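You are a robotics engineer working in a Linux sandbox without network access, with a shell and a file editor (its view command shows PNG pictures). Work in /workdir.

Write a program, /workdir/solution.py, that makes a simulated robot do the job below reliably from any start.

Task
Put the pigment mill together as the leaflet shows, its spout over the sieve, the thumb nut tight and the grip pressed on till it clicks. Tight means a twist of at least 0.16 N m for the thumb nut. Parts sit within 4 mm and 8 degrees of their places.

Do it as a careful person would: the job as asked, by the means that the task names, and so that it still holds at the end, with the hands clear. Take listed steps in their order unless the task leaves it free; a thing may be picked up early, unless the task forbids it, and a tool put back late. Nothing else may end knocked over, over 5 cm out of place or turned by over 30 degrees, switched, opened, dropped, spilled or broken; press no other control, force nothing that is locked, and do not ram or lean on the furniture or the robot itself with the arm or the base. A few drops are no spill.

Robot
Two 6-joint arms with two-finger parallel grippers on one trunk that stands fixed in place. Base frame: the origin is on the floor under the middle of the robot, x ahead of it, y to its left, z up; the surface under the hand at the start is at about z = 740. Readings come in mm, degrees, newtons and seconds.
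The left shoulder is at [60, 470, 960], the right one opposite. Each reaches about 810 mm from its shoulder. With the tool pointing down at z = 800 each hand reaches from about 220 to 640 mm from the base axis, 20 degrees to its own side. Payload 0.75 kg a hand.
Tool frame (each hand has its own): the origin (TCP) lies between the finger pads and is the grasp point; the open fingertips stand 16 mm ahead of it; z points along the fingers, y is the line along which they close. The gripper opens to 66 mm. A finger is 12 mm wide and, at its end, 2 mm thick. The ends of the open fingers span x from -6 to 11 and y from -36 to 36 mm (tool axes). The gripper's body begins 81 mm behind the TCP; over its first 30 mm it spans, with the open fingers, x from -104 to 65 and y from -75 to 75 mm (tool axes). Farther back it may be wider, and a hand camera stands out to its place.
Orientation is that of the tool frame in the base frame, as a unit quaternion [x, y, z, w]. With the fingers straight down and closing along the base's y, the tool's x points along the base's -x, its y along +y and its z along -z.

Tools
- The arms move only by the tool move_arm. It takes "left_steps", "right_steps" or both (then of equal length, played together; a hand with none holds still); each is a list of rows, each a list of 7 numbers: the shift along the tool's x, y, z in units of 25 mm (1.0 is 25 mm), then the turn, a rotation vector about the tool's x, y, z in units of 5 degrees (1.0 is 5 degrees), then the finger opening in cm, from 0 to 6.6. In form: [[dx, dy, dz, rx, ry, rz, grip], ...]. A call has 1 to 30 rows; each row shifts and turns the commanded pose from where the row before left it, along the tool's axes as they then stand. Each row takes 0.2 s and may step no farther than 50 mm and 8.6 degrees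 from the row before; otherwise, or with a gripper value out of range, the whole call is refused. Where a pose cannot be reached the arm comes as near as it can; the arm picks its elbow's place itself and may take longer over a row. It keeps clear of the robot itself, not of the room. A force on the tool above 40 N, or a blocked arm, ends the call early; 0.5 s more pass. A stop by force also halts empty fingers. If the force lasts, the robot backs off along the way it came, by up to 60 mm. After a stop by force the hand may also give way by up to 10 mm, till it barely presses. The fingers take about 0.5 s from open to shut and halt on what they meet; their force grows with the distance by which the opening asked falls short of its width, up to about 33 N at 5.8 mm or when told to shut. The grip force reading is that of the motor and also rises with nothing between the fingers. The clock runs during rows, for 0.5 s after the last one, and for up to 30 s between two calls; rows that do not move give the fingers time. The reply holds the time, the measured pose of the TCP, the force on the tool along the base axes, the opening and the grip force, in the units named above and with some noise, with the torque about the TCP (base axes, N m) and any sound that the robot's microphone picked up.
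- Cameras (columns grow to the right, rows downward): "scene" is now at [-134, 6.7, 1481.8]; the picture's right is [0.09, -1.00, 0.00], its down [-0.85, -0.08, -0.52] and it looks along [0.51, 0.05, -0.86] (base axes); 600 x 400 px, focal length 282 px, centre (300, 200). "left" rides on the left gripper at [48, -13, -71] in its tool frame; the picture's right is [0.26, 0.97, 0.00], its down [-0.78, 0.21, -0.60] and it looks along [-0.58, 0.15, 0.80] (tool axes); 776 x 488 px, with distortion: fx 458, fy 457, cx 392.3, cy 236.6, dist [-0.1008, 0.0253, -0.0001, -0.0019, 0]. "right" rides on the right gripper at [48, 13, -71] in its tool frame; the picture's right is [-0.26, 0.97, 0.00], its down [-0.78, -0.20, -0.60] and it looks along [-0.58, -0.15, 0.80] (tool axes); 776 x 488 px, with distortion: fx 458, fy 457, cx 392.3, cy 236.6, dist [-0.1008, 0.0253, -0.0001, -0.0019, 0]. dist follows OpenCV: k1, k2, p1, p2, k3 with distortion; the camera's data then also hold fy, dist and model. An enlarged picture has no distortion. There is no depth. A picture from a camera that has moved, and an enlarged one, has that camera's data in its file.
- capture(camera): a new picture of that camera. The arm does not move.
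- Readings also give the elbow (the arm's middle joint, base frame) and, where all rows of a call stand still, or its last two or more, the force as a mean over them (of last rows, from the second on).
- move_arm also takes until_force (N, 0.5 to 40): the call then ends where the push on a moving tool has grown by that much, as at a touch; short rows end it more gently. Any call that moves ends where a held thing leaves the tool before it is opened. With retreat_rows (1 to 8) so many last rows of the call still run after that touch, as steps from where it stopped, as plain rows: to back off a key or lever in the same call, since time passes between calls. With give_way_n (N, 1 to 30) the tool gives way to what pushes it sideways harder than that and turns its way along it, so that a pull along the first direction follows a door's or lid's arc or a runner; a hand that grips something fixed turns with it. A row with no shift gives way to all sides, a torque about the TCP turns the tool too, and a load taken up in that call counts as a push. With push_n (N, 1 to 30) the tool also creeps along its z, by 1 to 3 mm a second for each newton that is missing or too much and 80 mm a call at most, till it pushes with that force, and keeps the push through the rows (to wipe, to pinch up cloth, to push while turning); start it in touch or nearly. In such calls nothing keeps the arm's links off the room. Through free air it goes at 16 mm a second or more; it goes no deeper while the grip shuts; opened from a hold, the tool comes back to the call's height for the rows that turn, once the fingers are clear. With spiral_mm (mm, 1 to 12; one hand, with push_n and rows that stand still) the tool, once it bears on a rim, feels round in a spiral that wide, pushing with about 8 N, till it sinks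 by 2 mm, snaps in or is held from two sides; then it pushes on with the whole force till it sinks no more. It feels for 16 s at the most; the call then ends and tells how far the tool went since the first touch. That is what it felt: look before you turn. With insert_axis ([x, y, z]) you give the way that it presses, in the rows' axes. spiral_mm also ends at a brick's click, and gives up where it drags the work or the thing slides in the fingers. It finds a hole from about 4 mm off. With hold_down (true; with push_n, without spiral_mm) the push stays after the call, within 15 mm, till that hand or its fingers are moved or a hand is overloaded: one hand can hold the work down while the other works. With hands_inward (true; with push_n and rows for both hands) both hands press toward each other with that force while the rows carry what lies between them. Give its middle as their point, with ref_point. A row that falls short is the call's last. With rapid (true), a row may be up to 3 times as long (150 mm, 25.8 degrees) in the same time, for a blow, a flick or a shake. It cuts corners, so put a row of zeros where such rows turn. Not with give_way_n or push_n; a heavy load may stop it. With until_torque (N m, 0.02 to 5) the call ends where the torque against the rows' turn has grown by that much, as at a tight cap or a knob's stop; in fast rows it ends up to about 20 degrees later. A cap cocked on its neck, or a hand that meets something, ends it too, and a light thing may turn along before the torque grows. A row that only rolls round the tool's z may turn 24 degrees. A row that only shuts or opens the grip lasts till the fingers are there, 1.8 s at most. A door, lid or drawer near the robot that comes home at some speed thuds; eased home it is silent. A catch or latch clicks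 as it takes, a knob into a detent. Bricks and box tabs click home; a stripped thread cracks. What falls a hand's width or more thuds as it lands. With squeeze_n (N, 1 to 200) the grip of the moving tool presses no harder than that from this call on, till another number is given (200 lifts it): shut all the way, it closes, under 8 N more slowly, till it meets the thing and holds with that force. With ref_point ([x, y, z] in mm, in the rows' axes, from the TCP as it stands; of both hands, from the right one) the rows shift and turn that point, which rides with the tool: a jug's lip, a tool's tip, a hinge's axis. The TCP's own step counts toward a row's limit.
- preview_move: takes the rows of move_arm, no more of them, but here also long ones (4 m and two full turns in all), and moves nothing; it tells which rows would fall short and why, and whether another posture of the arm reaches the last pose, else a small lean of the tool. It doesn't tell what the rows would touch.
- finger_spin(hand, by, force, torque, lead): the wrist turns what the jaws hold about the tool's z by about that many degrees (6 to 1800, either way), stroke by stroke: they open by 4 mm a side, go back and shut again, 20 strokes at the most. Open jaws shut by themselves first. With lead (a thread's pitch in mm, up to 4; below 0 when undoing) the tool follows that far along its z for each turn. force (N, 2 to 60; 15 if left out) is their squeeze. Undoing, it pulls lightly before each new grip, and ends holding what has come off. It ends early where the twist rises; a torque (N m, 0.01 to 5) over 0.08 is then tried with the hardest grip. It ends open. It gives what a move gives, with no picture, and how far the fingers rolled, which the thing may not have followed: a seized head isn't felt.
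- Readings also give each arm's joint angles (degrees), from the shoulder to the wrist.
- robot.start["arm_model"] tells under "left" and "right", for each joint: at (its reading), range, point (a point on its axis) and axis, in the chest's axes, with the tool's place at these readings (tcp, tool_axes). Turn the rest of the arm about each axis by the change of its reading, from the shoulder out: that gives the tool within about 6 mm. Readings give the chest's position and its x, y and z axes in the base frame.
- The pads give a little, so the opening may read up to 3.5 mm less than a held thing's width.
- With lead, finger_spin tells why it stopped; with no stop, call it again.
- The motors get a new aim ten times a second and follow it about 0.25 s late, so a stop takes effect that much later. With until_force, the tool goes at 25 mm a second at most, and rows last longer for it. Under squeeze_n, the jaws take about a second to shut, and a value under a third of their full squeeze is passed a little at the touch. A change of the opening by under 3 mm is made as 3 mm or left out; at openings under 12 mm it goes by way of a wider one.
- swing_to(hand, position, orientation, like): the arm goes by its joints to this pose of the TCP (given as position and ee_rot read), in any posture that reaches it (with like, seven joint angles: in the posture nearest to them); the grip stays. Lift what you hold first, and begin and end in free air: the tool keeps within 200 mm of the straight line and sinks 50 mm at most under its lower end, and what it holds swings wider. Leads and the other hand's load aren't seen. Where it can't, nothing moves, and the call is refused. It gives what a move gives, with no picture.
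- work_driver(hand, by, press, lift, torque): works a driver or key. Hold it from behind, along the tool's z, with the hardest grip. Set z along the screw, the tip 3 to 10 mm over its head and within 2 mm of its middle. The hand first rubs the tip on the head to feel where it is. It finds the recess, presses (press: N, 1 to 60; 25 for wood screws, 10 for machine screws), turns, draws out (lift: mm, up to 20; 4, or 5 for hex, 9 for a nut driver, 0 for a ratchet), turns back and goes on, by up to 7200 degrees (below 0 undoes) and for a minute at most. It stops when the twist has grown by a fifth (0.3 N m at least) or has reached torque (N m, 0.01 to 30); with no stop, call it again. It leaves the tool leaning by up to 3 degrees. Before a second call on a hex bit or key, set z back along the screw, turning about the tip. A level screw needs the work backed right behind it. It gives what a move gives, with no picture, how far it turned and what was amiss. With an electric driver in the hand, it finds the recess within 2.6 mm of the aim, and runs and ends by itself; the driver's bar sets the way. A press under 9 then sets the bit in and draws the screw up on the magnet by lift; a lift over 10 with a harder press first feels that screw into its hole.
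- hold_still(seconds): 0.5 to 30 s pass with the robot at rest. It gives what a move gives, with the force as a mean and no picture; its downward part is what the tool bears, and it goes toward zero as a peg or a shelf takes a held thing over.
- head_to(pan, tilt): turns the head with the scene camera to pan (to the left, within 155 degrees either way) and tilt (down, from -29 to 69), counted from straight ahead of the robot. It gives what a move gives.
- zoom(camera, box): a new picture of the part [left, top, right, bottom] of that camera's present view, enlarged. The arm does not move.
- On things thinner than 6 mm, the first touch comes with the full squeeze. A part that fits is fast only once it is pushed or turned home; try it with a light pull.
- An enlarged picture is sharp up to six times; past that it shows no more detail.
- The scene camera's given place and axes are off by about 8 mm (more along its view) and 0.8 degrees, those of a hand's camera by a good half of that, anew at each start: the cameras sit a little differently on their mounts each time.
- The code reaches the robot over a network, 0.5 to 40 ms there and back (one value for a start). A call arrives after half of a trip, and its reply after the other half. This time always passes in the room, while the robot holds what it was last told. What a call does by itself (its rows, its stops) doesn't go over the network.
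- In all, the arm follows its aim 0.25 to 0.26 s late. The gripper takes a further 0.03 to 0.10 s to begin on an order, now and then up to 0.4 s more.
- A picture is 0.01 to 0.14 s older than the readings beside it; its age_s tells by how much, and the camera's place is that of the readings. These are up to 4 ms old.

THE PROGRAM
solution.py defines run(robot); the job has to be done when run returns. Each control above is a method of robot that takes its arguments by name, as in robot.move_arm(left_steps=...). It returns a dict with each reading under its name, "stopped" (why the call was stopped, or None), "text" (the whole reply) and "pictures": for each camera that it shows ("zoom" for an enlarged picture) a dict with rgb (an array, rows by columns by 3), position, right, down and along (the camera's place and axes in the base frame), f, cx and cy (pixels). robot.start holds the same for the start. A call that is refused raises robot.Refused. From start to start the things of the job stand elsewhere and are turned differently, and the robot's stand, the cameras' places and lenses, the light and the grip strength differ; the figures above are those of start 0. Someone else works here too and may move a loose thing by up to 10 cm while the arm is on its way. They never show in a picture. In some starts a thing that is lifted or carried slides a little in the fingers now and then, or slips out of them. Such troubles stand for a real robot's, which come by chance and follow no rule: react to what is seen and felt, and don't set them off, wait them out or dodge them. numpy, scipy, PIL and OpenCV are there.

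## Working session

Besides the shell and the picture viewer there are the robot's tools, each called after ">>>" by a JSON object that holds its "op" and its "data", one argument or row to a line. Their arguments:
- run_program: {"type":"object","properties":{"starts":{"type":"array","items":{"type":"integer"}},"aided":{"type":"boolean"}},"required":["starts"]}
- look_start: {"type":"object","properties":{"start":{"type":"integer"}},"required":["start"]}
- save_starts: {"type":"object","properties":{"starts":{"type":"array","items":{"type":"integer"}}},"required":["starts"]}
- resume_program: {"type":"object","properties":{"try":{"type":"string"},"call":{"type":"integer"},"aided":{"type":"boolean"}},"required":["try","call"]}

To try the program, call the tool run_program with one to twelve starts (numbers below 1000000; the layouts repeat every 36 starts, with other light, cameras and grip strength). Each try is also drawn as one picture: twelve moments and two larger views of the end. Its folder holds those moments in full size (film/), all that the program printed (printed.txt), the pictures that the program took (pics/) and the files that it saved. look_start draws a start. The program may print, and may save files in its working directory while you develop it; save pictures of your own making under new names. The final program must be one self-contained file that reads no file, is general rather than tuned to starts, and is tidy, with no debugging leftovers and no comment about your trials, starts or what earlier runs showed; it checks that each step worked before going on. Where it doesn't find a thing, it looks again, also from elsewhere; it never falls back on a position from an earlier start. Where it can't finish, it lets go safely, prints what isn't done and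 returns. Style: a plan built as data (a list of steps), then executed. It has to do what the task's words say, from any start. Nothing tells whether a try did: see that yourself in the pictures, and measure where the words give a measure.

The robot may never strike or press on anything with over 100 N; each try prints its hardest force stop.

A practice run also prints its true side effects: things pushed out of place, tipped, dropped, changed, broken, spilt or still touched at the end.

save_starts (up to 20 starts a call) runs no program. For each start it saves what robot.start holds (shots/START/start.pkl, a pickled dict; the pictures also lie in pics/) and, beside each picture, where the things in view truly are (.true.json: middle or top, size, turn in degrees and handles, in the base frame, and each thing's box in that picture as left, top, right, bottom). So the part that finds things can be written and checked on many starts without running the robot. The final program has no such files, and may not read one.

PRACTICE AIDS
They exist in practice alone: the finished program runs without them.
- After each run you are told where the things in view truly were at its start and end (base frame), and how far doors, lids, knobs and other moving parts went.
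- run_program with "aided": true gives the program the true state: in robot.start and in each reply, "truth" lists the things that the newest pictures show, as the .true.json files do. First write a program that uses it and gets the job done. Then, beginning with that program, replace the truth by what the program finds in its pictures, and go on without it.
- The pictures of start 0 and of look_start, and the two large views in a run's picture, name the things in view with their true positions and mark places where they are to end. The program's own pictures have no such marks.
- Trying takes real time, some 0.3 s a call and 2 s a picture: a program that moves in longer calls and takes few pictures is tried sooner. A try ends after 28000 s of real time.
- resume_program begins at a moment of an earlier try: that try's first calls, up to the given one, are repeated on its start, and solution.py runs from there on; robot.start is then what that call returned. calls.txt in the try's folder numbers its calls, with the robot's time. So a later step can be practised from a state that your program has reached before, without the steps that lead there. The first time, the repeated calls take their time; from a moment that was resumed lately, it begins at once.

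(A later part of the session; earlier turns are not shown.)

```bash
cd /workdir && cat src/f_find.py; cat dev/hooks.py; cat dev/off.py
```

```text
# ----------------------------------------------------------------------------
# Finding the stand and the parts
# ----------------------------------------------------------------------------


SURROUNDS = 135.0


class Search:
    """Looks for loose parts in one view: for patches that stand out from the wood, then for the parts' edges there."""

    CELL = 2.5

    def __init__(self, bench, view):
        self.bench, self.view, self.eye = bench, view, view.frame.world[:3, 3]
        lines = (np.arange(low - SURROUNDS, high + SURROUNDS, self.CELL) for low, high in zip(BOARD.min(0), BOARD.max(0)))
        grid = np.insert(np.stack(np.meshgrid(*lines), -1), 2, 8, -1)
        self.points = apply(bench.board.world, grid)
        pixels = view.pixels(self.points)
        self.tones, self.seen = view.sample(view.tones, pixels), view.inside(pixels)
        beyond = (np.abs(grid[..., :2] - BOARD.mean(0)) - np.ptp(BOARD, axis=0) / 2).max(-1)
        grain = median_filter(self.tones[:, ::4], size=(1, 31, 1)).repeat(4, 1)[:, :grid.shape[1]]
        oddness = (((self.tones - grain) / (0.2, 0.04, 0.06)) ** 2).sum(-1)
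        self.oddness = oddness / (1 + oddness)
        near = self.seen & (beyond < 40)
        bare = (self.tones - (ground(grid) < 0)[..., None] * TABLE_TONE)[near][::7]
        bare = bare[visible_from(self.eye, self.points[near][::7], self.screens())]
        self.board_tone = np.median(bare, axis=0) if len(bare) else np.median(view.tones[::9, ::9], axis=(0, 1)) - TABLE_TONE

    def screens(self, part=None):
        return [thing for thing in self.bench.solids() + [self.bench.deck, self.bench.brackets] if thing not in (part, self.bench.board)]

    def likeness(self, tones, part):
        """How much more like the part than like the board or the table these tones are, from 0 to 1."""
        def like(tone, spread):
            return np.exp(-0.5 * (((tones - self.board_tone - tone) / spread) ** 2).sum(-1))

        own = like(TONES[part.name], (0.55 if part.name in SHINE else 0.38, 0.045, 0.07) + np.abs(TONES[part.name]) * (0, 0.12, 0.15))
        return own / (own + 2 * like(0, (0.5, 0.028, 0.04)) + 2 * like(TABLE_TONE, (0.5, 0.03, 0.06)) + 0.1)

    def blobs(self, part, count):
        """The points at which a patch of the part's size stands out most, the more so if it has its colour."""
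        like = self.likeness(self.tones, part) * (0.5 + self.oddness) + self.oddness * (0.7 if part.name in SHINE else 0.1)
        like = np.float32(like * self.seen)
        some = np.nonzero(like > 0.05)
        like[some] *= visible_from(self.eye, self.points[some], self.screens(part))
        size = int((max(part.girth, part.height / 2) + 4) / self.CELL)
        disc = cv2.getStructuringElement(cv2.MORPH_ELLIPSE, (2 * size + 1,) * 2)
        contrast = cv2.filter2D(cv2.GaussianBlur(like, (0, 0), 1.5), -1, disc / disc.sum()) - 0.8 * cv2.GaussianBlur(like, (0, 0), 1.8 * size)
        peaks = contrast >= cv2.dilate(contrast, disc)
        peaks &= contrast > 0.025
        return self.points[peaks][np.argsort(-contrast[peaks])[:count]]

    def postures(self, part, point, step):
        """The ways in which a part may lie at a point, each with a handicap for being unusual."""
        rolls = part.name == "grip"
        upright = [(rz(yaw), 0.05 * rolls) for yaw in range(0, max(part.symmetry, 1), step)]
        if part.on_mill:
            tipped = [(turn(15 * hinge) @ R, 0.03) for R, _ in upright[::3] for hinge in at_height(polygon(1, 6), 0)]
            return [(R, 0.0) for R, _ in upright] + tipped
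        lying = [(rz(yaw) @ rx(90), 0.04 * (not rolls)) for yaw in range(0, 360, 18)]
        postures = upright + lying + [(R @ rx(180), 0.07) for R, _ in upright]
        steepest = np.degrees(np.arcsin(min(BOARD_THICKNESS / part.girth, 0.7)))
        board = self.bench.board.world
        for axis, side in itertools.product((0, 1), (-1, 1)):
            if abs(side * apply(inv(board), point)[axis] - (side * BOARD[:, axis]).max()) < max(part.radius, part.height) + 15:
                hinge = np.cross(UP, board[:3, axis] * side) * steepest
                postures += [(turn(hinge * share) @ R, 0.01) for R, _ in (lying if rolls else upright) for share in (0.5, 0.85)]
        return postures

    def leanings(self, part):
        """The ways in which a part may lean on something else."""
        sides, tilts = (6, (20, 45)) if part.symmetry == 360 else (10, (15, 32, 50, 68))
        turned = [rz(yaw) @ rx(flip) for yaw in range(0, max(part.symmetry, 1), 30) for flip in (0, 180)[:1 + (part.symmetry < 360)]]
        return [(turn(tilt * hinge) @ R, 0.03 + 0.05 * (R[2, 2] < 0)) for R in turned for tilt in tilts for hinge in at_height(polygon(1, sides), 0)]

    def let_rest(self, part):
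        """Moves a part along the line of sight till it lies on the ground, or over its seat if it is on the mill."""
        ray = part.centre - self.eye
        if part.on_mill:
            off = (self.bench.seat(part)[:3, 3] - part.centre)[:2]
            part.T = pose(ray * (off @ ray[:2]) / (ray[:2] @ ray[:2] + 0.01 * ray @ ray)) @ part.T
            return
        moves = np.outer(np.arange(-50, 50, 0.7), ray / ray[2])
        points = apply(inv(self.bench.board.world), apply(part.T, part.shape.skin) + moves[:, None])
        part.T = pose(moves[((points[..., 2] - ground(points)).min(1) > -0.7).argmax()]) @ part.T

    def shown(self, part, points):
        """The tones at those of the points that are in view."""
        pixels = self.view.pixels(points)
        keep = self.view.inside(pixels) & visible_from(self.eye, points, self.screens(part))
        return self.view.sample(self.view.tones, pixels[:, None])[keep, 0]

    def share_in_view(self, part):
        return len(self.shown(part, apply(part.world, part.shape.skin))) / len(part.shape.skin)

    def refine(self, part):
        """Refines a part's pose; returns how well its edges and its colour match."""
        view, things = self.view, self.screens(part) + [self.bench.board]
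        coarse = view.f[0] / norm(part.centre - self.eye) * np.array([4, 2.5, 1.5])
        fit([(view, part)], {part: (3, 3, 3, 5, 5, 5)}, things, coarse.round(), most=200)
        self.let_rest(part)
        edges = fit([(view, part)], {part: (2, 2, 0.5, 2, 2, 2)}, things, (3, 2), most=200)[0][0]
        skin = apply(part.T, part.shape.skin)
        middle, rim = skin.mean(0), skin[ConvexHull(view.pixels(skin), qhull_options="QJ").vertices]
        inner, outer = self.shown(part, middle + 0.8 * (skin - middle)), self.shown(part, middle + 1.35 * (rim - middle))
        if len(inner) < 0.25 * len(skin) or not len(outer) or (part.on_mill and self.bench.height(part) < -4):
            return 0.0
        colour = self.likeness(inner, part).mean() - max(self.likeness(outer, part).mean() - 0.3, 0)
        DEV['judge'] = np.array([edges, colour, len(inner) / len(skin)])  #DEV
        return edges * min(0.4 + SHINE.get(part.name, 0) + 1.2 * colour, 1) * min(0.7 + 0.5 * len(inner) / len(skin), 1)

    def match_near(self, part, point, reach, postures=None):
        """The best (score, pose) for a part whose middle is within reach mm of a point."""
        view, things, trials, results = self.view, self.screens(part), [], [(0.0, part.T)]
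        pixel, pixels = view.pixels(point), reach * view.f[0] / norm(point - self.eye)
        for R, handicap in postures or self.postures(part, point, 15):
            part.T = pose(point) @ R @ pose(-part.middle)
            for score, _, offset in matches(view, part, things, pixels, step=4 if reach > 5 else 2):
                trials.append((score - handicap, handicap, pose(level_point(view, pixel + offset, point[2]) - point) @ part.T))
        for _, handicap, T in sorted(trials, key=lambda trial: -trial[0])[:5]:
            part.T = T
            self.let_rest(part)
            score = self.refine(part) - handicap
            results.append((score * 0.8 ** sum(norm(part.centre - place) < 15 for place in part.missed_at), part.T))
            DEV.setdefault('res', []).append((results[-1][0], DEV.get('judge'), part.T))  #DEV
        return max(results, key=lambda result: result[0])

    def find(self, part, wanted, least=0.5):
        """Looks for a part all over the view. One that is wanted now may have dropped onto the mill or onto something else."""
        known, results = part.T, [(0.0, part.T, False)]
        part.on_mill = wanted
        for height in sorted({0, part.entry, part.clear}) if wanted else ():
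            results.append((*self.match_near(part, apply(self.bench.seat(part), part.middle + height * UP), 14), True))
        part.on_mill = False
        points = self.blobs(part, 8)
        crowded = clearance(points[:, None], np.array([max(part.radius, part.height / 2)]), self.bench.clutter(part)) < 15
        for point, postures in [(point, None) for point in points] + [(point, self.leanings(part)) for point in points[crowded][:3 * wanted]]:
            if max(result[0] for result in results) < 0.7:
                results.append((*self.match_near(part, point, 6 + 0.7 * part.radius, postures), False))
        score, T, part.on_mill = max(results, key=lambda result: result[0])
        if score > 0.4:
            point = apply(T, part.middle)
            postures = self.postures(part, point, 5) + [(turn(8 * hinge) @ pose(R=T[:3, :3]), 0.03) for hinge in at_height(polygon(1, 6), 0)]
            score, T = max((score, T), self.match_near(part, point, 4, postures), key=lambda result: result[0])
        part.found = score > least
        part.T = T if part.found else known
        DEV['score'] = score  #DEV
        log('find', part.name, round(score, 2), part.centre, lean(part.T).round(), 'mill' * part.on_mill)  #DEV

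    def confirm(self, part):
        """Whether a part still lies about where it was, or is hidden there."""
        known = part.T
        if self.share_in_view(part) < 0.6:
            return True
        score, moved = self.refine(part), gap(known @ pose(part.middle), part.T @ pose(part.middle))
        log('confirm', part.name, round(score, 2), moved) if score < 0.6 or norm(moved[:3]) > 4 else None  #DEV
        if score < 0.55 or (norm(moved[:3]) < 4 and norm(moved[3:]) < 15):
            part.T = known
        return score >= 0.55


class Lookout:
    """Uses the head's camera to find the stand and the loose parts."""

    TILE = np.array([99, 66])

    def __init__(self, bench):
        self.bench, self.link, self.eye, self.wide = bench, bench.link, None, None

    def turn_head(self, pan, tilt):
        self.link.call("head_to", pan=float(pan), tilt=float(tilt))
        picture = self.link.picture("scene")
        self.eye = Frame(camera_pose(picture))
        self.wide = View(picture, self.eye)

    def enlarged(self, points):
        """A view of these points, pieced together from enlarged pictures."""
        pixels = self.wide.pixels(points)
        counts = np.minimum(np.ceil(np.ptp(pixels, axis=0) / self.TILE), self.wide.size // self.TILE).astype(int)
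        corner = np.clip(np.round((pixels.min(0) + pixels.max(0) - counts * self.TILE) / 2), 0, self.wide.size - counts * self.TILE)
        tiles = [[self.link.picture("scene", np.r_[corner + self.TILE * (i, j), corner + self.TILE * (i + 1, j + 1)])
                  for i in range(counts[0])] for j in range(counts[1])]
        picture = {**tiles[0][0], "rgb": np.vstack([np.hstack([tile["rgb"] for tile in row]) for row in tiles])}
        return View(picture, self.eye)

    def close_up(self, target):
        return self.enlarged(target + np.array([(-1, -1, 0), (1, 1, 0)]))

    def work_area(self):
        edge = BOARD + np.sign(BOARD) * SURROUNDS
        return apply(self.bench.board.world, np.vstack([at_height(edge, -BOARD_THICKNESS), at_height(edge, 30), (0, 0, 200)]))

    def guess_stand(self, view, yaws):
        """The likeliest poses of the board with the stand on it."""
        board, stand = self.bench.board, self.bench.stand
        height, guesses = TABLE_HEIGHT + BOARD_THICKNESS, []
        for x, y, yaw in itertools.product((400, 500, 600, 700), range(-300, 301, 100), yaws):
            board.T = stand.T = shift(x, y, height) @ rz(yaw)
            origin = view.pixels(stand.T[:3, 3])
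            reach = norm(view.pixels(stand.T[:3, 3] + (0, 65, 0)) - origin)
            scores = sum(share * slide(view, *outline(view, body, (), 3, 120)[1:], reach, 2)
                         for body, share in ((stand, 0.4), (self.bench.brackets, 0.4), (board, 0.2)))
            score, offset = best_shifts(scores, 2, 1)[0]
            guesses.append((score, pose(level_point(view, origin + offset, height)) @ rz(yaw)))
        return [T for _, T in sorted(guesses, key=lambda guess: -guess[0])[:3]]

    def fit_stand(self, view, reaches, depths=(0,)):
        """Corrects the head camera's pose by the stand and the board; returns how well they match."""
        bench, start, results = self.bench, self.eye.T, []
        bodies = [bench.stand, bench.brackets, bench.board]
        for depth in depths:
            self.eye.T = pose(depth * unit(bench.stand.T[:3, 3] - start[:3, 3])) @ start
            scores = fit([(view, body) for body in bodies], {self.eye: (15, 2.5)}, bodies, reaches, most=250)
            results.append((np.mean([score for score, _ in scores]), self.eye.T))
        score, self.eye.T = max(results, key=lambda result: result[0])
        log('fit_stand', np.array([r[0] for r in results]))  #DEV
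        return score

    def find_stand(self):
        bench = self.bench
        for pan, tilt, spread in ((0, 50, 10), (0, 44, 40), (15, 50, 40), (-15, 50, 40)):
            self.turn_head(pan, tilt)
            told = self.eye.T
            corners = self.wide.pixels(box(300, 750, -550, 550, 750, 850))
            view = View(self.link.picture("scene", np.clip(np.r_[corners.min(0), corners.max(0)], 0, np.tile(self.wide.size, 2))), self.eye)
            for T in self.guess_stand(view, -90 + np.arange(-spread, spread + 1, 5)):
                bench.board.T, bench.stand.T, self.eye.T = T, T, told
                self.fit_stand(view, (8, 6, 4, 3, 2), depths=range(-45, 46, 15))
                close = self.enlarged(self.work_area())
                score = self.fit_stand(close, (10, 8, 6, 4, 2, 2), depths=(-8, 0, 8))
                dev_draw('stand', close, [bench.stand, bench.brackets, bench.board], (), (score,))  #DEV
                if score > 0.55:
                    self.anchor(told)
                    bench.fixtures += [bench.board, bench.brackets, bench.stand, bench.leaflet, Frame(np.eye(4), bench.board, keep_out_shape())]
                    return
        raise Trouble("the stand was not found")

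    def anchor(self, told):
        """Moves the camera and the stand together, level, to agree with the line that the camera is said to look along."""
        step = gap(self.eye.T, told)
        step[:3] -= 0.9 * told[:3, 2] * step[2] / told[2, 2]
        move = nudge(self.eye.T, step * (1, 1, 0, 0, 0, 0.5)) @ inv(self.eye.T)
        for frame in (self.eye, self.bench.board, self.bench.stand):
            frame.T = move @ frame.T
        log('stand', self.bench.stand.T[:3, 3], heading(self.bench.stand.T[:3, 0]), 'eye', gap(told, self.eye.T))  #DEV

    def find_leaflet(self):
        """Finds where the leaflet stands. If it is not seen, the whole strip behind the board is left to it."""
        view, board, results = self.wide, self.bench.board, []
        leaflet = Frame(np.eye(4), board, leaflet_shape())
        for x, yaw in itertools.product((-50, 50, 150), range(-15, 16, 5)):
            leaflet.T = shift(x, 160, -BOARD_THICKNESS) @ rz(yaw)
            foot = view.pixels(leaflet.world[:3, 3])
            for *_, offset in matches(view, leaflet, (), 20, step=2):
                leaflet.T[:3, 3] = apply(inv(board.world), level_point(view, foot + offset, TABLE_HEIGHT))
                results.append((fit([(view, leaflet)], {leaflet: (20, 20, 0.01, 0.01, 0.01, 4)}, (), (4, 3, 2))[0][0], leaflet.T))
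        score, T = max(results, key=lambda result: result[0], default=(0, None))
        log('leaflet', np.sort([r[0] for r in results])[::-1][:21:3], T[:3, 3], heading(T[:3, 0]))  #DEV
        if score > 0.7:
            self.bench.leaflet.T, self.bench.leaflet.shape = T, leaflet.shape

    def find_parts(self, wanted=None):
        """Looks again for each loose part that is not where it was. The wanted one may have dropped onto the mill."""
        search = Search(self.bench, self.enlarged(self.work_area()))
        for body, others in ((self.bench.board, [self.bench.brackets]), (self.bench.stand, [])):
            before = body.T  #DEV
            fit([(search.view, thing) for thing in [body] + others], {body: (1.5, 1.5, 0.01, 0.01, 0.01, 0.5)}, search.screens(), (6, 4, 2, 2))
            log('slid', gap(before, body.T)) if norm(gap(before, body.T)) > 0.3 else None  #DEV
        loose = sorted((part for part in self.bench.parts.values() if not part.seated), key=lambda part: -part.radius)
        for part in loose:
            part.found = part.found and search.confirm(part)
        for part in loose:
            if not part.found:
                search.find(part, part is wanted)
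        dev_draw('parts', search.view, [part for part in loose if part.found], ())  #DEV



# ---------------- DEV HOOKS ----------------
import pickle, time, os, traceback, sys
np.set_printoptions(precision=2, suppress=True, linewidth=250)
DEV = dict(n=0, calls=0, t=0, truth={}, log=None, t0=time.time(), draw=True)
def log(*a):
    if DEV['log'] is None: DEV['log'] = open('log.txt', 'w')
    print(f"[{DEV['calls']} {DEV['t']:.0f}s {time.time()-DEV['t0']:.0f}]", *a, file=DEV['log'], flush=True)
def dev_reply(control, arguments, reply):
    DEV['calls'] += 1; DEV['t'] = reply.get('t', DEV['t']); DEV['last'] = reply
    for t in reply.get('truth', []): DEV['truth'][t['name']] = t
    extra = [l for l in reply['text'].split('\n') if not l.startswith(('t:', 'left', 'right', 'chest', 'head'))]
    if control not in ('capture', 'zoom') and (extra or reply['stopped']): log('REPLY', control, reply['stopped'], extra)
def dev_save(tag, data):
    DEV['n'] += 1; pickle.dump(data, open(f"{DEV['n']:03d}_{tag}.pkl", 'wb'))
def dev_draw(tag, view, bodies, things, info=''):
    DEV['n'] += 1
    if info != '': log(f"#{DEV['n']}", tag, *[np.round(x, 2) for x in info])
    if not DEV['draw']: return
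    k = 2 if view.size[0] < 1000 else 1
    im = cv2.resize(np.ascontiguousarray(view.rgb), None, fx=k, fy=k, interpolation=cv2.INTER_CUBIC)
    for i, b in enumerate(bodies):
        for p in outline(view, b, things, spacing=6, most=700)[1]:
            cv2.circle(im, tuple(np.round(((p + .5) * k - .5) * 8).astype(int).tolist()), 10, (0, 255, 0) if i == 0 else (0, 255, 255), -1, cv2.LINE_AA, 3)
    os.makedirs('v', exist_ok=True); cv2.imwrite(f"v/{DEV['n']:03d}_{tag.replace(' ', '_')}.jpg", im[..., ::-1], [1, 88])
TRUE = {'cup': 'china cup', 'sieve': 'brass sieve', 'pan': 'copper pan', 'bed stone': 'grey bed stone', 'runner stone': 'red runner stone', 'crank': 'crank arm', 'collar': 'brass collar', 'thumb nut': 'thumb nut', 'grip': 'wooden grip'}
def true_pose(part, t, az=0):
    c = part.shape.corners; mid = (c.min(0) + c.max(0)) / 2
    return pose(t['centre']) @ (rz(az) @ ry(t['tilt']) @ rz(-az) if t['tilt'] else np.eye(4)) @ rz(t['yaw']) @ pose(-mid)
def dev_view(png, frame, f, c, dist, size):
    if png is None:
        v = View.__new__(View); v.__dict__.update(frame=frame, f=f, centre=c, dist=dist, size=size, maps={}); return v
    return View(dict(rgb=cv2.imdecode(png, 1), f=f[0], fy=f[1], cx=c[0] + .5, cy=c[1] + .5, dist=dist), frame)
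class P(pickle.Pickler):
    keep = ()
    def persistent_id(s, o):
        if o is DEV['robot']: return 'robot'
    def reducer_override(s, o):
        if type(o) is View: return dev_view, (cv2.imencode('.png', o.rgb)[1] if any(o is v for v in s.keep) else None, o.frame, o.f, o.centre, o.dist, o.size)
        if type(o) is Part: return Part.__new__, (Part,), {k: v for k, v in o.__dict__.items() if k not in ('grasps', 'kinds', 'grasp_costs', 'shape')}
        return NotImplemented
def dev_dump(path, data, views=()):
    import types
    m = types.ModuleType('<run_path>'); m.__dict__.update(globals()); sys.modules['<run_path>'] = m
    p = P(open(path, 'wb')); p.keep = views; p.dump(data)
def dev_case(f, arm, part, views, rough):
    if not DEV['draw']: return
    os.makedirs('c', exist_ok=True); dev_dump(f"c/{DEV['calls']:04d}_{part.name.replace(' ', '_')}.pkl", (f, arm, part, views, rough, DEV['truth']), views)
def freshen(f):
    fresh = mill_parts()
    for n, p in f.parts.items():
        for k, v in fresh[n].__dict__.items():
            if k not in ('T', 'parent', 'found', 'seated', 'on_mill', 'missed_at', 'taken_from') or k not in p.__dict__: p.__dict__[k] = v
    b = f.bench; b.stand.shape = stand_shape()
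    if not hasattr(b, 'leaflet'):
        b.leaflet = Frame(shift(50, 160, -12), b.board, leaflet_shape()); b.fixtures[-1:] = [b.leaflet, Frame(np.eye(4), b.board, keep_out_shape())]
    return f
class U(pickle.Unpickler):
    def persistent_load(s, pid): return DEV['robot']
    def find_class(s, m, n): return globals()[n] if m == '<run_path>' else super().find_class(m, n)
def checkpoint(f, tag):
    dev_dump(f"ck_{tag.replace(' ', '_')}.pkl", (f, DEV['calls'], DEV['truth'])); log('CHECKPOINT', tag, DEV['calls'])
def restore(path):
    f, DEV['calls'], DEV['truth'] = U(open(path, 'rb')).load()
    for a in f.arms: a.read(DEV['robot'].start)
    return freshen(f)
def lag(a): return backward(a.side, a.aim) - a.q
def main(robot, body):
    DEV['robot'] = robot
    for t in robot.start.get('truth', []): DEV['truth'][t['name']] = t
    try: body(robot)
    except Exception: log(traceback.format_exc()); print(traceback.format_exc()[-200:])
    pickle.dump(DEV.get('lag', []), open('lag.pkl', 'wb'))
def run(robot): main(robot, body)
def dev_truth(f, part):
    T = DEV['truth']; t = T.get(TRUE[part.name])
    if t is None or 'mill stand' not in T: return ''
    s = T['mill stand']; S = pose(s['centre']) @ rz(s['yaw']) @ shift(-40, 0, -83)
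    c = part.shape.corners; mine = inv(f.bench.stand.world) @ part.world
    return f"true {apply(inv(S), t['centre'])} yaw {wrap(t['yaw'] - s['yaw'], part.symmetry or 360):.0f} tilt {t['tilt']} | mine {apply(mine, (c.min(0) + c.max(0)) / 2)} yaw {wrap(heading(mine[:3, 0]), part.symmetry or 360):.1f} tilt {lean(mine):.1f}"
import glob,sys
exec(''.join(open(f).read() for f in sorted(glob.glob('/workdir/src/*.py')))+open('/workdir/dev/hooks.py').read())
DEV['log']=sys.stdout
class Fake:
    start=None
DEV['robot']=Fake()
def load(path):
    return freshen(U(open(path,'rb')).load()[0])
```

```bash
cd /workdir && ls runs | tail -30; cat dev/sum.py; cat dev/e1.py; grep -n "TROUBLE\|hand \|spot\|find \|route" runs/028_start85/log.txt | tail -80 | cut -c1-220
```

```text
026_start36
026_start38
026_start39
026_start48
026_start49
026_start50
026_start51
026_start52
026_start54
026_start79
027_start50
027_start51
027_start52
027_start73
027_start77
027_start80
027_start81
027_start82
027_start83
027_start89
028_start52
028_start73
028_start74
028_start75
028_start76
028_start77
028_start78
028_start80
028_start84
028_start85
import sys,re,glob
for d in sorted(glob.glob(f'runs/{sys.argv[1]}_start*')):
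    L=open(d+'/log.txt').read().split('\n'); print('==',d,L[-2][:22])
    for l in L:
        if 'TROUBLE' in l or 'Traceback' in l or 'fell short' in l: print('  ',l[:200])
        elif 'REPLY' in l and 'torque grew' not in l and 'snap' not in l: print('  ',l[:160])
    print('   stirs',sum('stirred' in l for l in L),'heights',sum('] height' in l for l in L),'thread',sum('] thread' in l for l in L),'push',[re.search(r'push (\S+)',l)[1] for l in L if '] push' in l and l.endswith('True')],'routes',[float(re.search(r' ([\d.]+) \[\(',l)[1]) for l in L if '] route' in l])
def body(robot):
    execute(Fitter(robot), PLAN)
15:[39 13s 123] find grip 0.74 [ 449.34 -376.1   764.48] 85.0 
45:[111 122s 292] route grip 5.4 [(0.1, 'right'), (1.29, 'left')] [[442.0, -400.0, 762.0], [396.0, -33.0, 766.0], [480.0, 121.0, 895.0]]
47:[113 154s 298] #17 spot grip 0.8 [-0.33  1.15 -0.37  0.32 -0.09 -0.01]
49:[115 156s 300] #18 spot grip 0.82 [ 0.25 -0.3   0.38 -0.12  0.04 -0.08]
54:[120 163s 307] #19 hand grip 0.83 [-0.76  0.   -0.2  -0.08 -0.3   0.58]
55:[122 169s 314] #20 hand grip 0.88 [-0.04 -0.08 -0.46  0.01  3.59 -0.16]
58:[143 184s 339] route cup 0.45 [(0.45, 'right')] [[325.0, -200.0, 751.0], [481.0, -45.0, 764.0]]
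60:[145 193s 344] #22 spot cup 0.9 [ 0.15  0.07  1.02 -0.35  0.05  0.  ]
62:[147 195s 346] #23 spot cup 0.88 [ 0.13 -0.23  0.17 -0.08  0.06 -0.01]
67:[152 201s 354] #24 hand cup 0.83 [-1.45 -0.19 -1.32  0.24 -0.25  0.07]
69:[158 217s 371] #25 hand cup 0.81 [-0.    0.   -0.02 -0.   -0.03  0.01]
78:[168 224s 385] #32 hand cup 0.84 [-0.03 -0.03  0.01  0.04 -0.04  0.02]
84:[192 242s 417] route sieve 0.24 [(0.24, 'right')] [[313.0, 12.0, 751.0], [481.0, -45.0, 790.0]]
86:[194 252s 424] #40 spot sieve 0.85 [ 0.7  -0.31  0.77  0.35  0.25  0.  ]
88:[196 254s 427] #41 spot sieve 0.87 [ 0.22  0.23  0.37 -0.07 -0.11  0.01]
93:[201 261s 434] #42 hand sieve 0.89 [-0.25 -0.07 -0.77  0.03  0.04  0.03]
95:[206 273s 449] #43 hand sieve 0.77 [ 0.11  0.02 -0.15 -0.01  0.22  0.02]
104:[216 281s 464] #50 hand sieve 0.81 [ 0.06  0.   -0.05 -0.04  0.55  0.04]
110:[240 301s 492] route pan 5.27 [(5.27, 'left')] [[517.0, 245.0, 752.0], [481.0, 43.0, 822.0]]
112:[242 309s 498] #58 spot pan 0.82 [-1.3   0.03  1.19  0.07  0.31 -0.1 ]
114:[244 311s 500] #59 spot pan 0.82 [-0.13 -0.51 -0.06 -0.1  -0.07  0.16]
119:[249 317s 510] #60 hand pan 0.81 [ 0.62 -0.07 -0.3   0.17 -0.31 -0.26]
121:[256 336s 533] #61 hand pan 0.78 [-0.    0.09  0.3   0.08 -0.05 -0.24]
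127:[264 342s 544] #68 hand pan 0.73 [ 0.14 -0.26 -0.35  0.06  0.03 -0.06]
134:[271 348s 557] #72 hand pan 0.75 [ 0.03 -0.1  -0.46  0.06 -0.01  0.35]
141:[296 369s 587] route bed stone 2.61 [(2.61, 'left')] [[395.0, 374.0, 752.0], [481.0, 43.0, 828.0]]
143:[298 376s 595] #80 spot bed stone 0.31 [29.1  59.27  2.13 -2.5   2.18 -1.65]
145:[298 376s 595] TROUBLE place (<<run_path>.Fitter object at 0x7f6fbf9ba120>, 'bed stone') the bed stone is not where it was 
147:[317 384s 609] find bed stone 0.73 [348.74 310.67 767.32] 0.0 
148:[317 384s 611] route bed stone 2.76 [(2.76, 'left')] [[349.0, 311.0, 752.0], [481.0, 43.0, 828.0]]
150:[319 393s 617] #82 spot bed stone 0.79 [-0.88 -0.95  1.88  0.07  0.09  0.22]
152:[321 394s 620] #83 spot bed stone 0.79 [ 0.26 -0.01  0.05  0.   -0.03 -0.19]
157:[326 401s 629] #84 hand bed stone 0.76 [ 0.44  0.09 -0.43  0.08  0.08  0.34]
159:[332 416s 646] #85 hand bed stone 0.74 [0.02 0.03 0.08 0.04 0.04 0.03]
166:[341 424s 659] #92 hand bed stone 0.7 [ 0.07  0.09 -0.08 -0.38  0.07 -0.36]
175:[350 436s 681] #96 hand bed stone 0.74 [-0.01 -0.03 -0.05  0.02  0.23 -0.22]
182:[374 456s 716] route runner stone 0.63 [(0.63, 'left')] [[363.0, 233.0, 752.0], [481.0, 43.0, 859.0]]
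184:[376 465s 722] #104 spot runner stone 0.81 [-0.11  0.84  0.68 -0.45  0.45  0.35]
186:[378 466s 724] #105 spot runner stone 0.77 [ 0.12  0.09  0.22  0.11 -0.06  0.14]
190:[382 472s 732] #106 hand runner stone 0.71 [-0.02 -0.14 -0.88  0.9   0.24  0.67]
192:[387 484s 747] #107 hand runner stone 0.63 [-0.02 -0.05  0.12  0.33  0.01  0.25]
206:[402 499s 773] #114 hand runner stone 0.65 [ 0.92 -0.11 -0.59  0.7   0.5   1.41]
215:[430 520s 803] route crank 2.05 [(2.05, 'right')] [[547.0, -268.0, 762.0], [481.0, 43.0, 883.0]]
217:[432 526s 809] #125 spot crank 0.66 [-1.65  0.5   0.53  0.88  1.05 -0.12]
219:[434 529s 813] #126 spot crank 0.66 [ 0.14 -0.75  0.86 -0.73 -0.54 -0.36]
224:[439 536s 822] #127 hand crank 0.64 [ 0.63 -0.46 -0.81  1.4   1.28  1.63]
226:[444 547s 835] #128 hand crank 0.64 [ 0.17  0.06 -0.09 -0.36 -0.06 -0.34]
232:[452 553s 848] #135 hand crank 0.68 [-0.38 -0.38  0.89  1.02  1.11  1.19]
240:[460 561s 866] #139 hand crank 0.67 [ 0.09 -0.25  0.47  1.56  1.17  1.68]
250:[488 583s 909] route collar 0.8 [(0.8, 'left')] [[350.0, 148.0, 752.0], [481.0, 43.0, 895.0]]
252:[490 591s 915] #150 spot collar 0.94 [-0.51 -0.17  1.61 -0.44 -1.24  0.02]
254:[492 593s 917] #151 spot collar 0.94 [-0.12  0.35 -0.13  1.07  1.12  0.  ]
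258:[496 598s 923] #152 hand collar 0.9 [ 0.82  0.27 -0.58 -0.96  1.22 -0.39]
260:[502 617s 945] #153 hand collar 0.83 [ 0.8   0.04  0.12 -0.51  1.09 -0.17]
272:[515 629s 962] #160 hand collar 0.88 [ 0.39  0.2  -0.26 -0.98  1.3  -0.33]
279:[539 647s 988] route thumb nut 0.65 [(0.65, 'left')] [[320.0, -83.0, 752.0], [481.0, 43.0, 909.0]]
281:[541 655s 993] #168 spot thumb nut 0.82 [ 0.91 -0.26 -0.23 -0.54 -0.64 -1.46]
283:[543 656s 995] #169 spot thumb nut 0.8 [-0.29 -0.17  0.42  0.07  0.12 -0.42]
287:[547 662s 1001] #170 hand thumb nut 0.77 [-0.24  0.21  0.24  0.    0.08 -0.14]
289:[549 666s 1005] TROUBLE screw_on (<<run_path>.Fitter object at 0x7f6fbf9ba120>, 'thumb nut') the left arm was stopped: stopped in row 8 (left hand): the held thing left the tool; the commanded pose is now the measure
292:[569 676s 1021] find thumb nut 0.6 [410.36 -77.51 764.28] 36.0 
293:[569 676s 1022] find grip 0.8 [366.8   -3.64 764.8 ] 85.0 
294:[569 676s 1024] route thumb nut 1.74 [(1.74, 'right')] [[415.0, -78.0, 757.0], [481.0, 43.0, 909.0]]
296:[571 686s 1030] #172 spot thumb nut 0.61 [-1.86  1.55 -4.6   4.3  12.96  0.86]
298:[573 688s 1033] #173 spot thumb nut 0.51 [ 0.1  -0.41  0.79 -0.39 -0.29  0.68]
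302:[577 694s 1040] #174 hand thumb nut 0.46 [-0.14  0.21 -1.55  0.48 -2.09  0.04]
304:[583 710s 1060] #175 hand thumb nut 0.44 [-0.07 -0.42  0.41  0.18  0.3  -0.64]
310:[588 715s 1068] #182 hand thumb nut 0.61 [21.    1.47 19.42 -2.06 -0.2  -2.18]
316:[593 721s 1079] #189 hand thumb nut 0.28 [12.65  1.33 19.11  0.17 -0.25  2.22]
318:[593 721s 1082] TROUBLE screw_on (<<run_path>.Fitter object at 0x7f6fbf9ba120>, 'thumb nut') the thumb nut is not seen in the hand 
319:[598 732s 1092] #193 hand thumb nut 0.28 [13.76  0.87 17.16  1.67  3.24 -0.32]
320:[601 738s 1101] #194 hand thumb nut 0.28 [-14.62  -0.02 -10.39   3.15  -2.74  -2.33]
326:[623 754s 1120] find thumb nut 0.73 [342.55  59.61 760.47] 179.0 
327:[623 754s 1125] TROUBLE screw_on (<<run_path>.Fitter object at 0x7f6fbf9ba120>, 'thumb nut') no hand can get at the thumb nut 
329:[640 764s 1142] TROUBLE screw_on (<<run_path>.Fitter object at 0x7f6fbf9ba120>, 'thumb nut') no hand can get at the thumb nut 
331:[657 771s 1158] TROUBLE screw_on (<<run_path>.Fitter object at 0x7f6fbf9ba120>, 'thumb nut') no hand can get at the thumb nut 
333:[674 779s 1174] TROUBLE screw_on (<<run_path>.Fitter object at 0x7f6fbf9ba120>, 'thumb nut') no hand can get at the thumb nut 
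335:[691 787s 1188] TROUBLE screw_on (<<run_path>.Fitter object at 0x7f6fbf9ba120>, 'thumb nut') no hand can get at the thumb nut 
337:[708 794s 1202] TROUBLE screw_on (<<run_path>.Fitter object at 0x7f6fbf9ba120>, 'thumb nut') no hand can get at the thumb nut 
339:[725 801s 1214] TROUBLE screw_on (<<run_path>.Fitter object at 0x7f6fbf9ba120>, 'thumb nut') no hand can get at the thumb nut 
```

```bash
cd /workdir && for r in runs/028_start*; do grep -h " hand " $r/log.txt | awk -v r=${r##*start} '{printf "%s ", r; for(i=4;i<=NF;i++) printf "%s ", $i; print ""}' ; done | grep -v "^$" | awk '{print}' | cut -c1-130 | grep "crank\|nut" | head -120; df -h /workdir | tail -1
```

```text
52 #19 hand thumb nut 0.92 [-0.78 0.28 -1.24 1.21 -0.64 -3.14] 
52 #20 hand thumb nut 0.92 [-0.06 -0.05 -0.06 0.26 -0.19 -0.06] 
52 #130 hand crank 0.66 [-0.63 -0.08 -0.07 0.47 -0.13 0.28] 
52 #131 hand crank 0.61 [ 0.07 -0.01 -0.05 0.05 -0.82 -0.08] 
52 #134 hand crank 0.71 [-0.52 0.04 -0.46 -0.04 0.01 -0.26] 
52 #135 hand crank 0.7 [-0.09 0.04 0.09 -0.2 -0. 0.09] 
52 #142 hand crank 0.68 [ 0.02 -0.1 0.06 0.53 0.04 -0.17] 
52 #146 hand crank 0.7 [-0.15 0.08 0.24 0.18 -0.14 -0.13] 
52 #180 hand thumb nut 0.77 [ 0.08 0.1 -0.24 -0.14 -0.15 -1.93] 
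52 #181 hand thumb nut 0.68 [ 0.18 -0.04 -0.23 0.04 0.06 0.15] 
52 #188 hand thumb nut 0.8 [ 0.05 0.12 0.21 -0.16 0.83 -0.17] 
73 #122 hand crank 0.66 [-0.32 0.39 1.97 -2.98 0.36 1.2 ] 
73 #123 hand crank 0.68 [ 0.08 -0.01 0.02 0.16 0.11 0.01] 
73 #126 hand crank 0.69 [ 0.59 0.04 -1.75 -0.48 -0.18 -0.32] 
73 #127 hand crank 0.64 [-0.13 0.15 0.39 0.15 0.24 0.32] 
73 #134 hand crank 0.63 [ 0.03 -0.13 0.1 0.31 0.39 0.08] 
73 #138 hand crank 0.73 [-8.85 3.03 8.46 -2.32 -6.86 -1.45] 
73 #142 hand crank 0.62 [ 7.62 -2.98 -6.68 4.49 7.38 3.19] 
73 #146 hand crank 0.72 [-8.68 3.14 8.39 -2.47 -6.74 -1.37] 
73 #150 hand crank 0.62 [ 8.37 -1.51 -6.38 3.05 7.66 3.94] 
73 #154 hand crank 0.63 [-4.48 3.22 13. -2.47 -7. -1.48] 
73 #158 hand crank 0.64 [ 4.08 -2.59 -11.15 2.29 6.23 1.83] 
73 #165 hand crank 0.72 [-9.29 2.99 8.53 -2.46 -7.88 -1.6 ] 
73 #169 hand crank 0.65 [ 8.66 -2.82 -7.68 2.55 8.27 1.54] 
73 #170 hand crank 0.56 [-0.56 0.48 1.49 -1.1 2.46 -3.08] 
73 #174 hand crank 0.69 [ 0.07 0.01 -0.18 -0.21 -0.1 -0.25] 
73 #175 hand crank 0.66 [-0.03 0.03 0.08 0.17 0.15 0.18] 
73 #182 hand crank 0.62 [-0.34 -0.05 0.26 0.21 -0.3 0.16] 
73 #186 hand crank 0.65 [ 0.09 -0.31 -0.75 0.45 1.26 -0.22] 
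73 #220 hand thumb nut 0.72 [ 0.07 -0.25 -1.25 0.38 0.16 0.8 ] 
73 #221 hand thumb nut 0.77 [-0.04 0.05 0.09 -0.35 -0.13 -0.14] 
73 #224 hand thumb nut 0.78 [-0.85 0.18 -0.79 2.13 0.23 2.43] 
73 #225 hand thumb nut 0.81 [-0.32 0.21 0.67 0.15 -0.18 0.26] 
73 #235 hand thumb nut 0.79 [ 0.74 0.03 -0.72 2.25 0.43 2.61] 
74 #126 hand crank 0.62 [-0.86 -0.04 -2.22 0.6 0.14 0.25] 
74 #127 hand crank 0.61 [-0.03 -0.01 0.07 -0.01 -0.17 -0.2 ] 
74 #134 hand crank 0.6 [ 0.06 0.03 -0.13 -0. -0.04 0.16] 
74 #138 hand crank 0.55 [-0.01 0.04 -0.02 -0.03 -0.02 -0.02] 
74 #169 hand thumb nut 0.78 [ 0.31 -0.13 -0.62 -1.03 -0.07 -1.19] 
74 #170 hand thumb nut 0.84 [ 0.08 -0.02 -0.01 1.09 0.07 1.05] 
74 #177 hand thumb nut 0.81 [ 1.44 -0.03 -1.25 -4.12 1.06 -4.48] 
75 #130 hand crank 0.66 [-0.94 -0.31 -1.02 1.24 -1.22 0.88] 
75 #131 hand crank 0.63 [ 0.11 0.07 -0.22 -0.11 0.11 -0. ] 
75 #134 hand crank 0.64 [ 0.32 0.02 0.06 0. -0.08 0.23] 
75 #135 hand crank 0.66 [-0.06 -0.02 0.03 -0.02 -0.01 0.02] 
75 #142 hand crank 0.61 [ 0.01 0.07 0.03 -0.01 -0.04 -0.12] 
75 #146 hand crank 0.61 [-0.03 0.04 0.5 0.4 0.37 -0.05] 
75 #174 hand thumb nut 0.57 [ 0.44 0.33 -0.96 -0.18 0.99 -0.19] 
75 #175 hand thumb nut 0.73 [-0.11 -0.11 -0.24 0.56 -0.66 0.14] 
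75 #182 hand thumb nut 0.72 [ 0.4 -0.03 0.26 0.11 -0.25 2.97] 
76 #141 hand crank 0.64 [-0.7 -0.63 -0.86 2.34 0.72 2.32] 
76 #142 hand crank 0.6 [ 0.05 0.05 -0.03 -0.1 -0.08 -0.12] 
76 #149 hand crank 0.62 [-0.45 -0.27 1.12 -0.31 1.51 0.15] 
76 #153 hand crank 0.61 [-0.06 -0.28 0.78 2.18 1.8 2.24] 
76 #184 hand thumb nut 0.65 [-0.24 -0.14 -0.97 0.89 -0.05 0.92] 
76 #185 hand thumb nut 0.68 [-0.15 -0.04 0.34 1.09 -0.02 1.47] 
76 #192 hand thumb nut 0.64 [ 0.13 -0.04 -0.09 2.13 0.12 1.98] 
77 #129 hand crank 0.68 [-1.32 0.38 0.19 -2.83 0.21 0.61] 
77 #130 hand crank 0.64 [-0.07 -0.08 0.04 0.18 -0.14 0.02] 
77 #133 hand crank 0.66 [ 0.11 -0.28 -1.59 1.09 -0.82 1.41] 
77 #134 hand crank 0.64 [-0.15 0.12 0.3 0.2 0.19 0.26] 
77 #141 hand crank 0.62 [-0.02 0.19 0.44 0.26 1.05 0.42] 
77 #145 hand crank 0.69 [-8.77 2.1 7.6 -1.85 -6.96 -1.89] 
77 #149 hand crank 0.61 [ 6.59 -1.2 -3.46 3.66 7.44 4.7 ] 
77 #153 hand crank 0.7 [-10.1 2.44 8.52 -1.89 -8.27 -1.38] 
77 #157 hand crank 0.62 [ 7.71 -1.2 -5.29 2.15 9.24 1.97] 
77 #161 hand crank 0.71 [-9.5 2.35 7.98 -1.78 -7.92 -1.23] 
77 #165 hand crank 0.63 [ 7.45 -2.12 -5.78 1.89 7.34 1.19] 
77 #169 hand crank 0.72 [-8.6 2.15 7.41 -1.64 -6.86 -1.34] 
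77 #173 hand crank 0.62 [ 6.25 -0.66 -4.52 2.2 6.75 3.52] 
77 #174 hand crank 0.68 [ 0.12 -0.16 -0.39 -0.23 -0.2 -0.58] 
77 #178 hand crank 0.72 [ 0.61 -0.24 -2.06 0.69 -0.7 1.3 ] 
77 #179 hand crank 0.63 [-0.48 0.01 0.42 -0.25 -0.5 -0.4 ] 
77 #186 hand crank 0.63 [ 0.05 -0.01 0.04 0.29 1.31 0.01] 
77 #190 hand crank 0.63 [-5.43 2.49 13.77 -1.83 -8.22 -0.82] 
77 #194 hand crank 0.67 [ 4.66 -2.06 -12.08 1.48 8.79 0.69] 
77 #198 hand crank 0.69 [-8.15 2.19 7.36 -1.79 -6.37 -0.97] 
77 #202 hand crank 0.62 [ 5.65 -0.74 -4.17 3.14 6.94 3.41] 
77 #209 hand crank 0.7 [-8.97 2. 8.04 -1.5 -6.81 -1.05] 
77 #213 hand crank 0.57 [ 7.16 -0.29 -5.68 0.23 8.44 -0.04] 
77 #220 hand crank 0.62 [-0.87 0.87 1.36 -3.78 0.51 -3.89] 
77 #248 hand thumb nut 0.83 [ 0.18 -0.3 0.17 0.65 0.32 -0.19] 
77 #249 hand thumb nut 0.7 [ 0.18 0.16 -0.13 -0.95 0.59 0.08] 
77 #252 hand thumb nut 0.84 [-0.08 0.2 -0.49 0.03 -0.27 0.03] 
77 #253 hand thumb nut 0.79 [-0.13 0.07 0.29 -0.21 0.14 -0.29] 
77 #260 hand thumb nut 0.75 [ 0.32 -0.03 -0.37 -0.77 0.32 -0.71] 
78 #117 hand crank 0.74 [-1.3 -0.05 -1.24 -0.04 0.11 0.03] 
78 #118 hand crank 0.73 [ 0.07 0.02 -0.01 -0.08 0.06 0.08] 
78 #121 hand crank 0.71 [-0.16 0.01 -0.19 -0.25 -0.03 -0.19] 
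78 #122 hand crank 0.69 [-0.13 0.24 0.3 -0.13 0.16 0.1 ] 
78 #129 hand crank 0.68 [-0.01 0.06 0.19 -0.33 0.27 -0.27] 
78 #133 hand crank 0.64 [ 0.67 0.45 0.17 -3.09 3.2 -2.84] 
78 #161 hand thumb nut 0.8 [-1.44 -0.7 -0.14 2.79 1.25 -0.49] 
78 #162 hand thumb nut 0.81 [-0.08 0.1 -0.16 -0.31 -0.4 -0.2 ] 
78 #165 hand thumb nut 0.83 [-0.23 0.34 -0.12 -0.54 0.48 -0.14] 
78 #166 hand thumb nut 0.77 [ 0.07 0.02 -0.06 -0.04 0.07 -0.04] 
78 #173 hand thumb nut 0.81 [ 0.96 0.05 -0.36 1.65 1.12 4.5 ] 
80 #130 hand crank 0.58 [-0.08 -0.35 0.13 2.15 0.34 0.39] 
80 #131 hand crank 0.57 [-0.12 -0. 0.07 -0.34 -0.38 -0.05] 
80 #138 hand crank 0.61 [-0.12 -0.18 0.04 1.13 -0.54 0.2 ] 
80 #142 hand crank 0.6 [ 0.06 -0.05 0.73 0.14 0.95 -0.07] 
80 #177 hand thumb nut 0.58 [-0.65 -0.43 -0.16 0.97 0.53 0.43] 
80 #178 hand thumb nut 0.7 [ 0.01 0.03 -0.14 -0.14 0.24 0.22] 
80 #185 hand thumb nut 0.72 [-0.43 -0.19 0.05 1.05 0.64 -2.03] 
84 #19 hand thumb nut 0.6 [-1.85 -0.09 1.53 4.05 -3.55 1.09] 
84 #20 hand thumb nut 0.72 [ 1.45 0.07 -0.92 2.81 3.51 1.87] 
84 #122 hand crank 0.66 [-0.13 -0.34 0.12 0.99 0.19 1.15] 
84 #123 hand crank 0.66 [ 0.16 0.09 -0.09 -0.37 -0.12 -0.42] 
84 #130 hand crank 0.64 [-0.66 -0.36 1.23 0.14 1.25 0.58] 
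84 #134 hand crank 0.72 [-0.62 -0.13 1.16 0.22 0.98 0.17] 
84 #162 hand thumb nut 0.75 [-0.35 -0.07 -1.21 2.09 0. 1.93] 
84 #163 hand thumb nut 0.8 [-0.11 -0.02 0.12 -1.26 -0.21 -1.19] 
84 #170 hand thumb nut 0.76 [ 0.25 -0. -0.24 -2.49 0.26 -2.47] 
85 #127 hand crank 0.64 [ 0.63 -0.46 -0.81 1.4 1.28 1.63] 
85 #128 hand crank 0.64 [ 0.17 0.06 -0.09 -0.36 -0.06 -0.34] 
85 #135 hand crank 0.68 [-0.38 -0.38 0.89 1.02 1.11 1.19] 
85 #139 hand crank 0.67 [ 0.09 -0.25 0.47 1.56 1.17 1.68] 
85 #170 hand thumb nut 0.77 [-0.24 0.21 0.24 0. 0.08 -0.14] 
85 #174 hand thumb nut 0.46 [-0.14 0.21 -1.55 0.48 -2.09 0.04] 
85 #175 hand thumb nut 0.44 [-0.07 -0.42 0.41 0.18 0.3 -0.64] 
/dev/vda        252G   13G   69G  16% /
```

```bash
cd /workdir && cat dev/m.py; python3 dev/m.py 028_start73 134 138 139 140 141 142 -w 640; sed -n '/#134 /,/#146 /p' runs/028_start73/log.txt | cut -c1-250; ls runs/028_start73/c | tr '\n' ' '
```

```text
import sys,glob,cv2,numpy as np
# usage: m.py rundir n1 n2 ... [-w width] -> /tmp/m.jpg
a=sys.argv[1:]; w=900
if '-w' in a: i=a.index('-w'); w=int(a[i+1]); del a[i:i+2]
d=glob.glob('/workdir/runs/'+a[0]+'*')[0]; ims=[]
for n in a[1:]:
    p=glob.glob(f'{d}/v/{int(n):03d}_*')[0] if n.isdigit() else glob.glob(f'{d}/{n}*')[0]
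    im=cv2.imread(p); im=cv2.resize(im,(w,int(w*488/776)),interpolation=cv2.INTER_AREA); cv2.putText(im,p.split('/')[-1],(5,18),0,.55,(255,255,255),2); ims.append(im)
c=2 if w>650 else 3
while len(ims)%c: ims.append(ims[0]*0)
cv2.imwrite('/tmp/m.jpg',np.vstack([np.hstack(ims[i:i+c]) for i in range(0,len(ims),c)]),[1,88])
[369 530s 750] #134 hand crank 0.63 [ 0.03 -0.13  0.1   0.31  0.39  0.08]
[369 530s 752] #135 measure crank [0.61 0.6  0.65 0.4  0.56 0.71] [-0.27 -0.12 -0.19  0.03  0.07  0.01] [-0.14 -0.07 -0.47  0.19 -0.03 -0.03] [-0.18 -0.01  0.19  0.27 -0.12  0.36] [ 0.06 -0.01 -0.    0.   -0.    0.01]
[369 530s 752]  align [ 2.17  0.2  -0.7  -0.08 -0.13 -0.17] surprise [-0.28 -0.12 -0.45  0.17 -0.37 -0.05] true [-16.  -2. 164.] yaw 2 tilt 0 | mine [-15.83  -2.11 164.5 ] yaw 1.5 tilt 0.2
[370 532s 754]   settle [ 1.7   0.6   1.39 -0.17 -0.08  0.23]
[371 534s 755]   settle [ 1.78  0.62  1.07 -0.15 -0.17  0.28]
[372 535s 757]   lower 5.3 [-0.99  0.36 -0.68  0.02  0.3  -0.02]
[373 536s 758]   lower -2.5 [-0.15 -0.05  2.67 -0.35  0.26  0.32]
[376 536s 762] #138 hand crank 0.73 [-8.85  3.03  8.46 -2.32 -6.86 -1.45]
[376 536s 764] #139 measure crank [0.56 0.25 0.21 0.44 0.64 0.68] [ 0.03 -0.23  0.08  0.03 -0.01  0.33] [-0.91  0.17  0.21 -0.08  0.1  -0.33] [-7.56  2.88  6.65 -4.56 -7.15 -3.66] [ 0.05 -0.02 -0.    0.   -0.   -0.  ]
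[376 536s 765] height 0.17134917630892232 (np.float64(10.455224862456898), np.float64(9.399572599146275))
[380 541s 776] #142 hand crank 0.62 [ 7.62 -2.98 -6.68  4.49  7.38  3.19]
[380 541s 779] #143 measure crank [0.6  0.61 0.6  0.41 0.58 0.71] [-0.04 -0.18  0.04  0.32 -0.09 -0.27] [ 0.91 -0.71 -0.67  0.22 -0.21  0.48] [ 7.52 -2.96 -6.71  4.62  7.11  3.56] [-0.02  0.23 -0.   -0.   -0.   -0.01]
[380 541s 780]  align [ 0.14 -0.45  1.95 -0.1  -0.54 -0.11] surprise [ 2.95 -0.39 10.06 -6.53 -6.17  0.56] true [-17.   0. 162.] yaw 2 tilt 0 | mine [-16.38  -0.25 162.17] yaw 2.0 tilt 0.6
[381 545s 784]   lower 5.3 [-0.03  0.88 -0.25 -0.11  0.02  0.26]
[382 546s 785]   lower 0.6 [ 0.84 -0.47  0.97 -0.02 -0.32  0.07]
[383 547s 788]   lower -2.5 [ 0.83 -1.03  2.8  -0.42 -0.15  0.26]
[386 547s 795] #146 hand crank 0.72 [-8.68  3.14  8.39 -2.47 -6.74 -1.37]
0124_cup.pkl 0129_cup.pkl 0134_cup.pkl 0139_cup.pkl 0166_sieve.pkl 0170_sieve.pkl 0176_sieve.pkl 0181_sieve.pkl 0208_pan.pkl 0212_pan.pkl 0216_pan.pkl 0223_pan.pkl 0228_pan.pkl 0254_bed_stone.pkl 0259_bed_stone.pkl 0263_bed_stone.pkl 0269_bed_stone.pkl 0274_bed_stone.pkl 0300_runner_stone.pkl 0305_runner_stone.pkl 0313_runner_stone.pkl 0318_runner_stone.pkl 0361_crank.pkl 0365_crank.pkl 0369_crank.pkl 0376_crank.pkl 0380_crank.pkl 0386_crank.pkl 0390_crank.pkl 0396_crank.pkl 0400_crank.pkl 0405_crank.pkl 0411_crank.pkl 0454_crank.pkl 0458_crank.pkl 0462_crank.pkl 0469_crank.pkl 0473_crank.pkl 0478_crank.pkl 0507_collar.pkl 0512_collar.pkl 0516_collar.pkl 0523_collar.pkl 0528_collar.pkl 0572_thumb_nut.pkl 0577_thumb_nut.pkl 0582_thumb_nut.pkl 0588_thumb_nut.pkl 0594_thumb_nut.pkl 0601_thumb_nut.pkl 0605_thumb_nut.pkl 0633_thumb_nut.pkl 0661_thumb_nut.pkl 0689_thumb_nut.pkl 0717_thumb_nut.pkl 0745_thumb_nut.pkl 0753_thumb_nut.pkl 0761_thumb_nut.pkl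 0769_thumb_nut.pkl 0778_thumb_nut.pkl 0787_thumb_nut.pkl 0816_grip.pkl 0821_grip.pkl 0828_grip.pkl 0840_grip.pkl 0847_grip.pkl 
```

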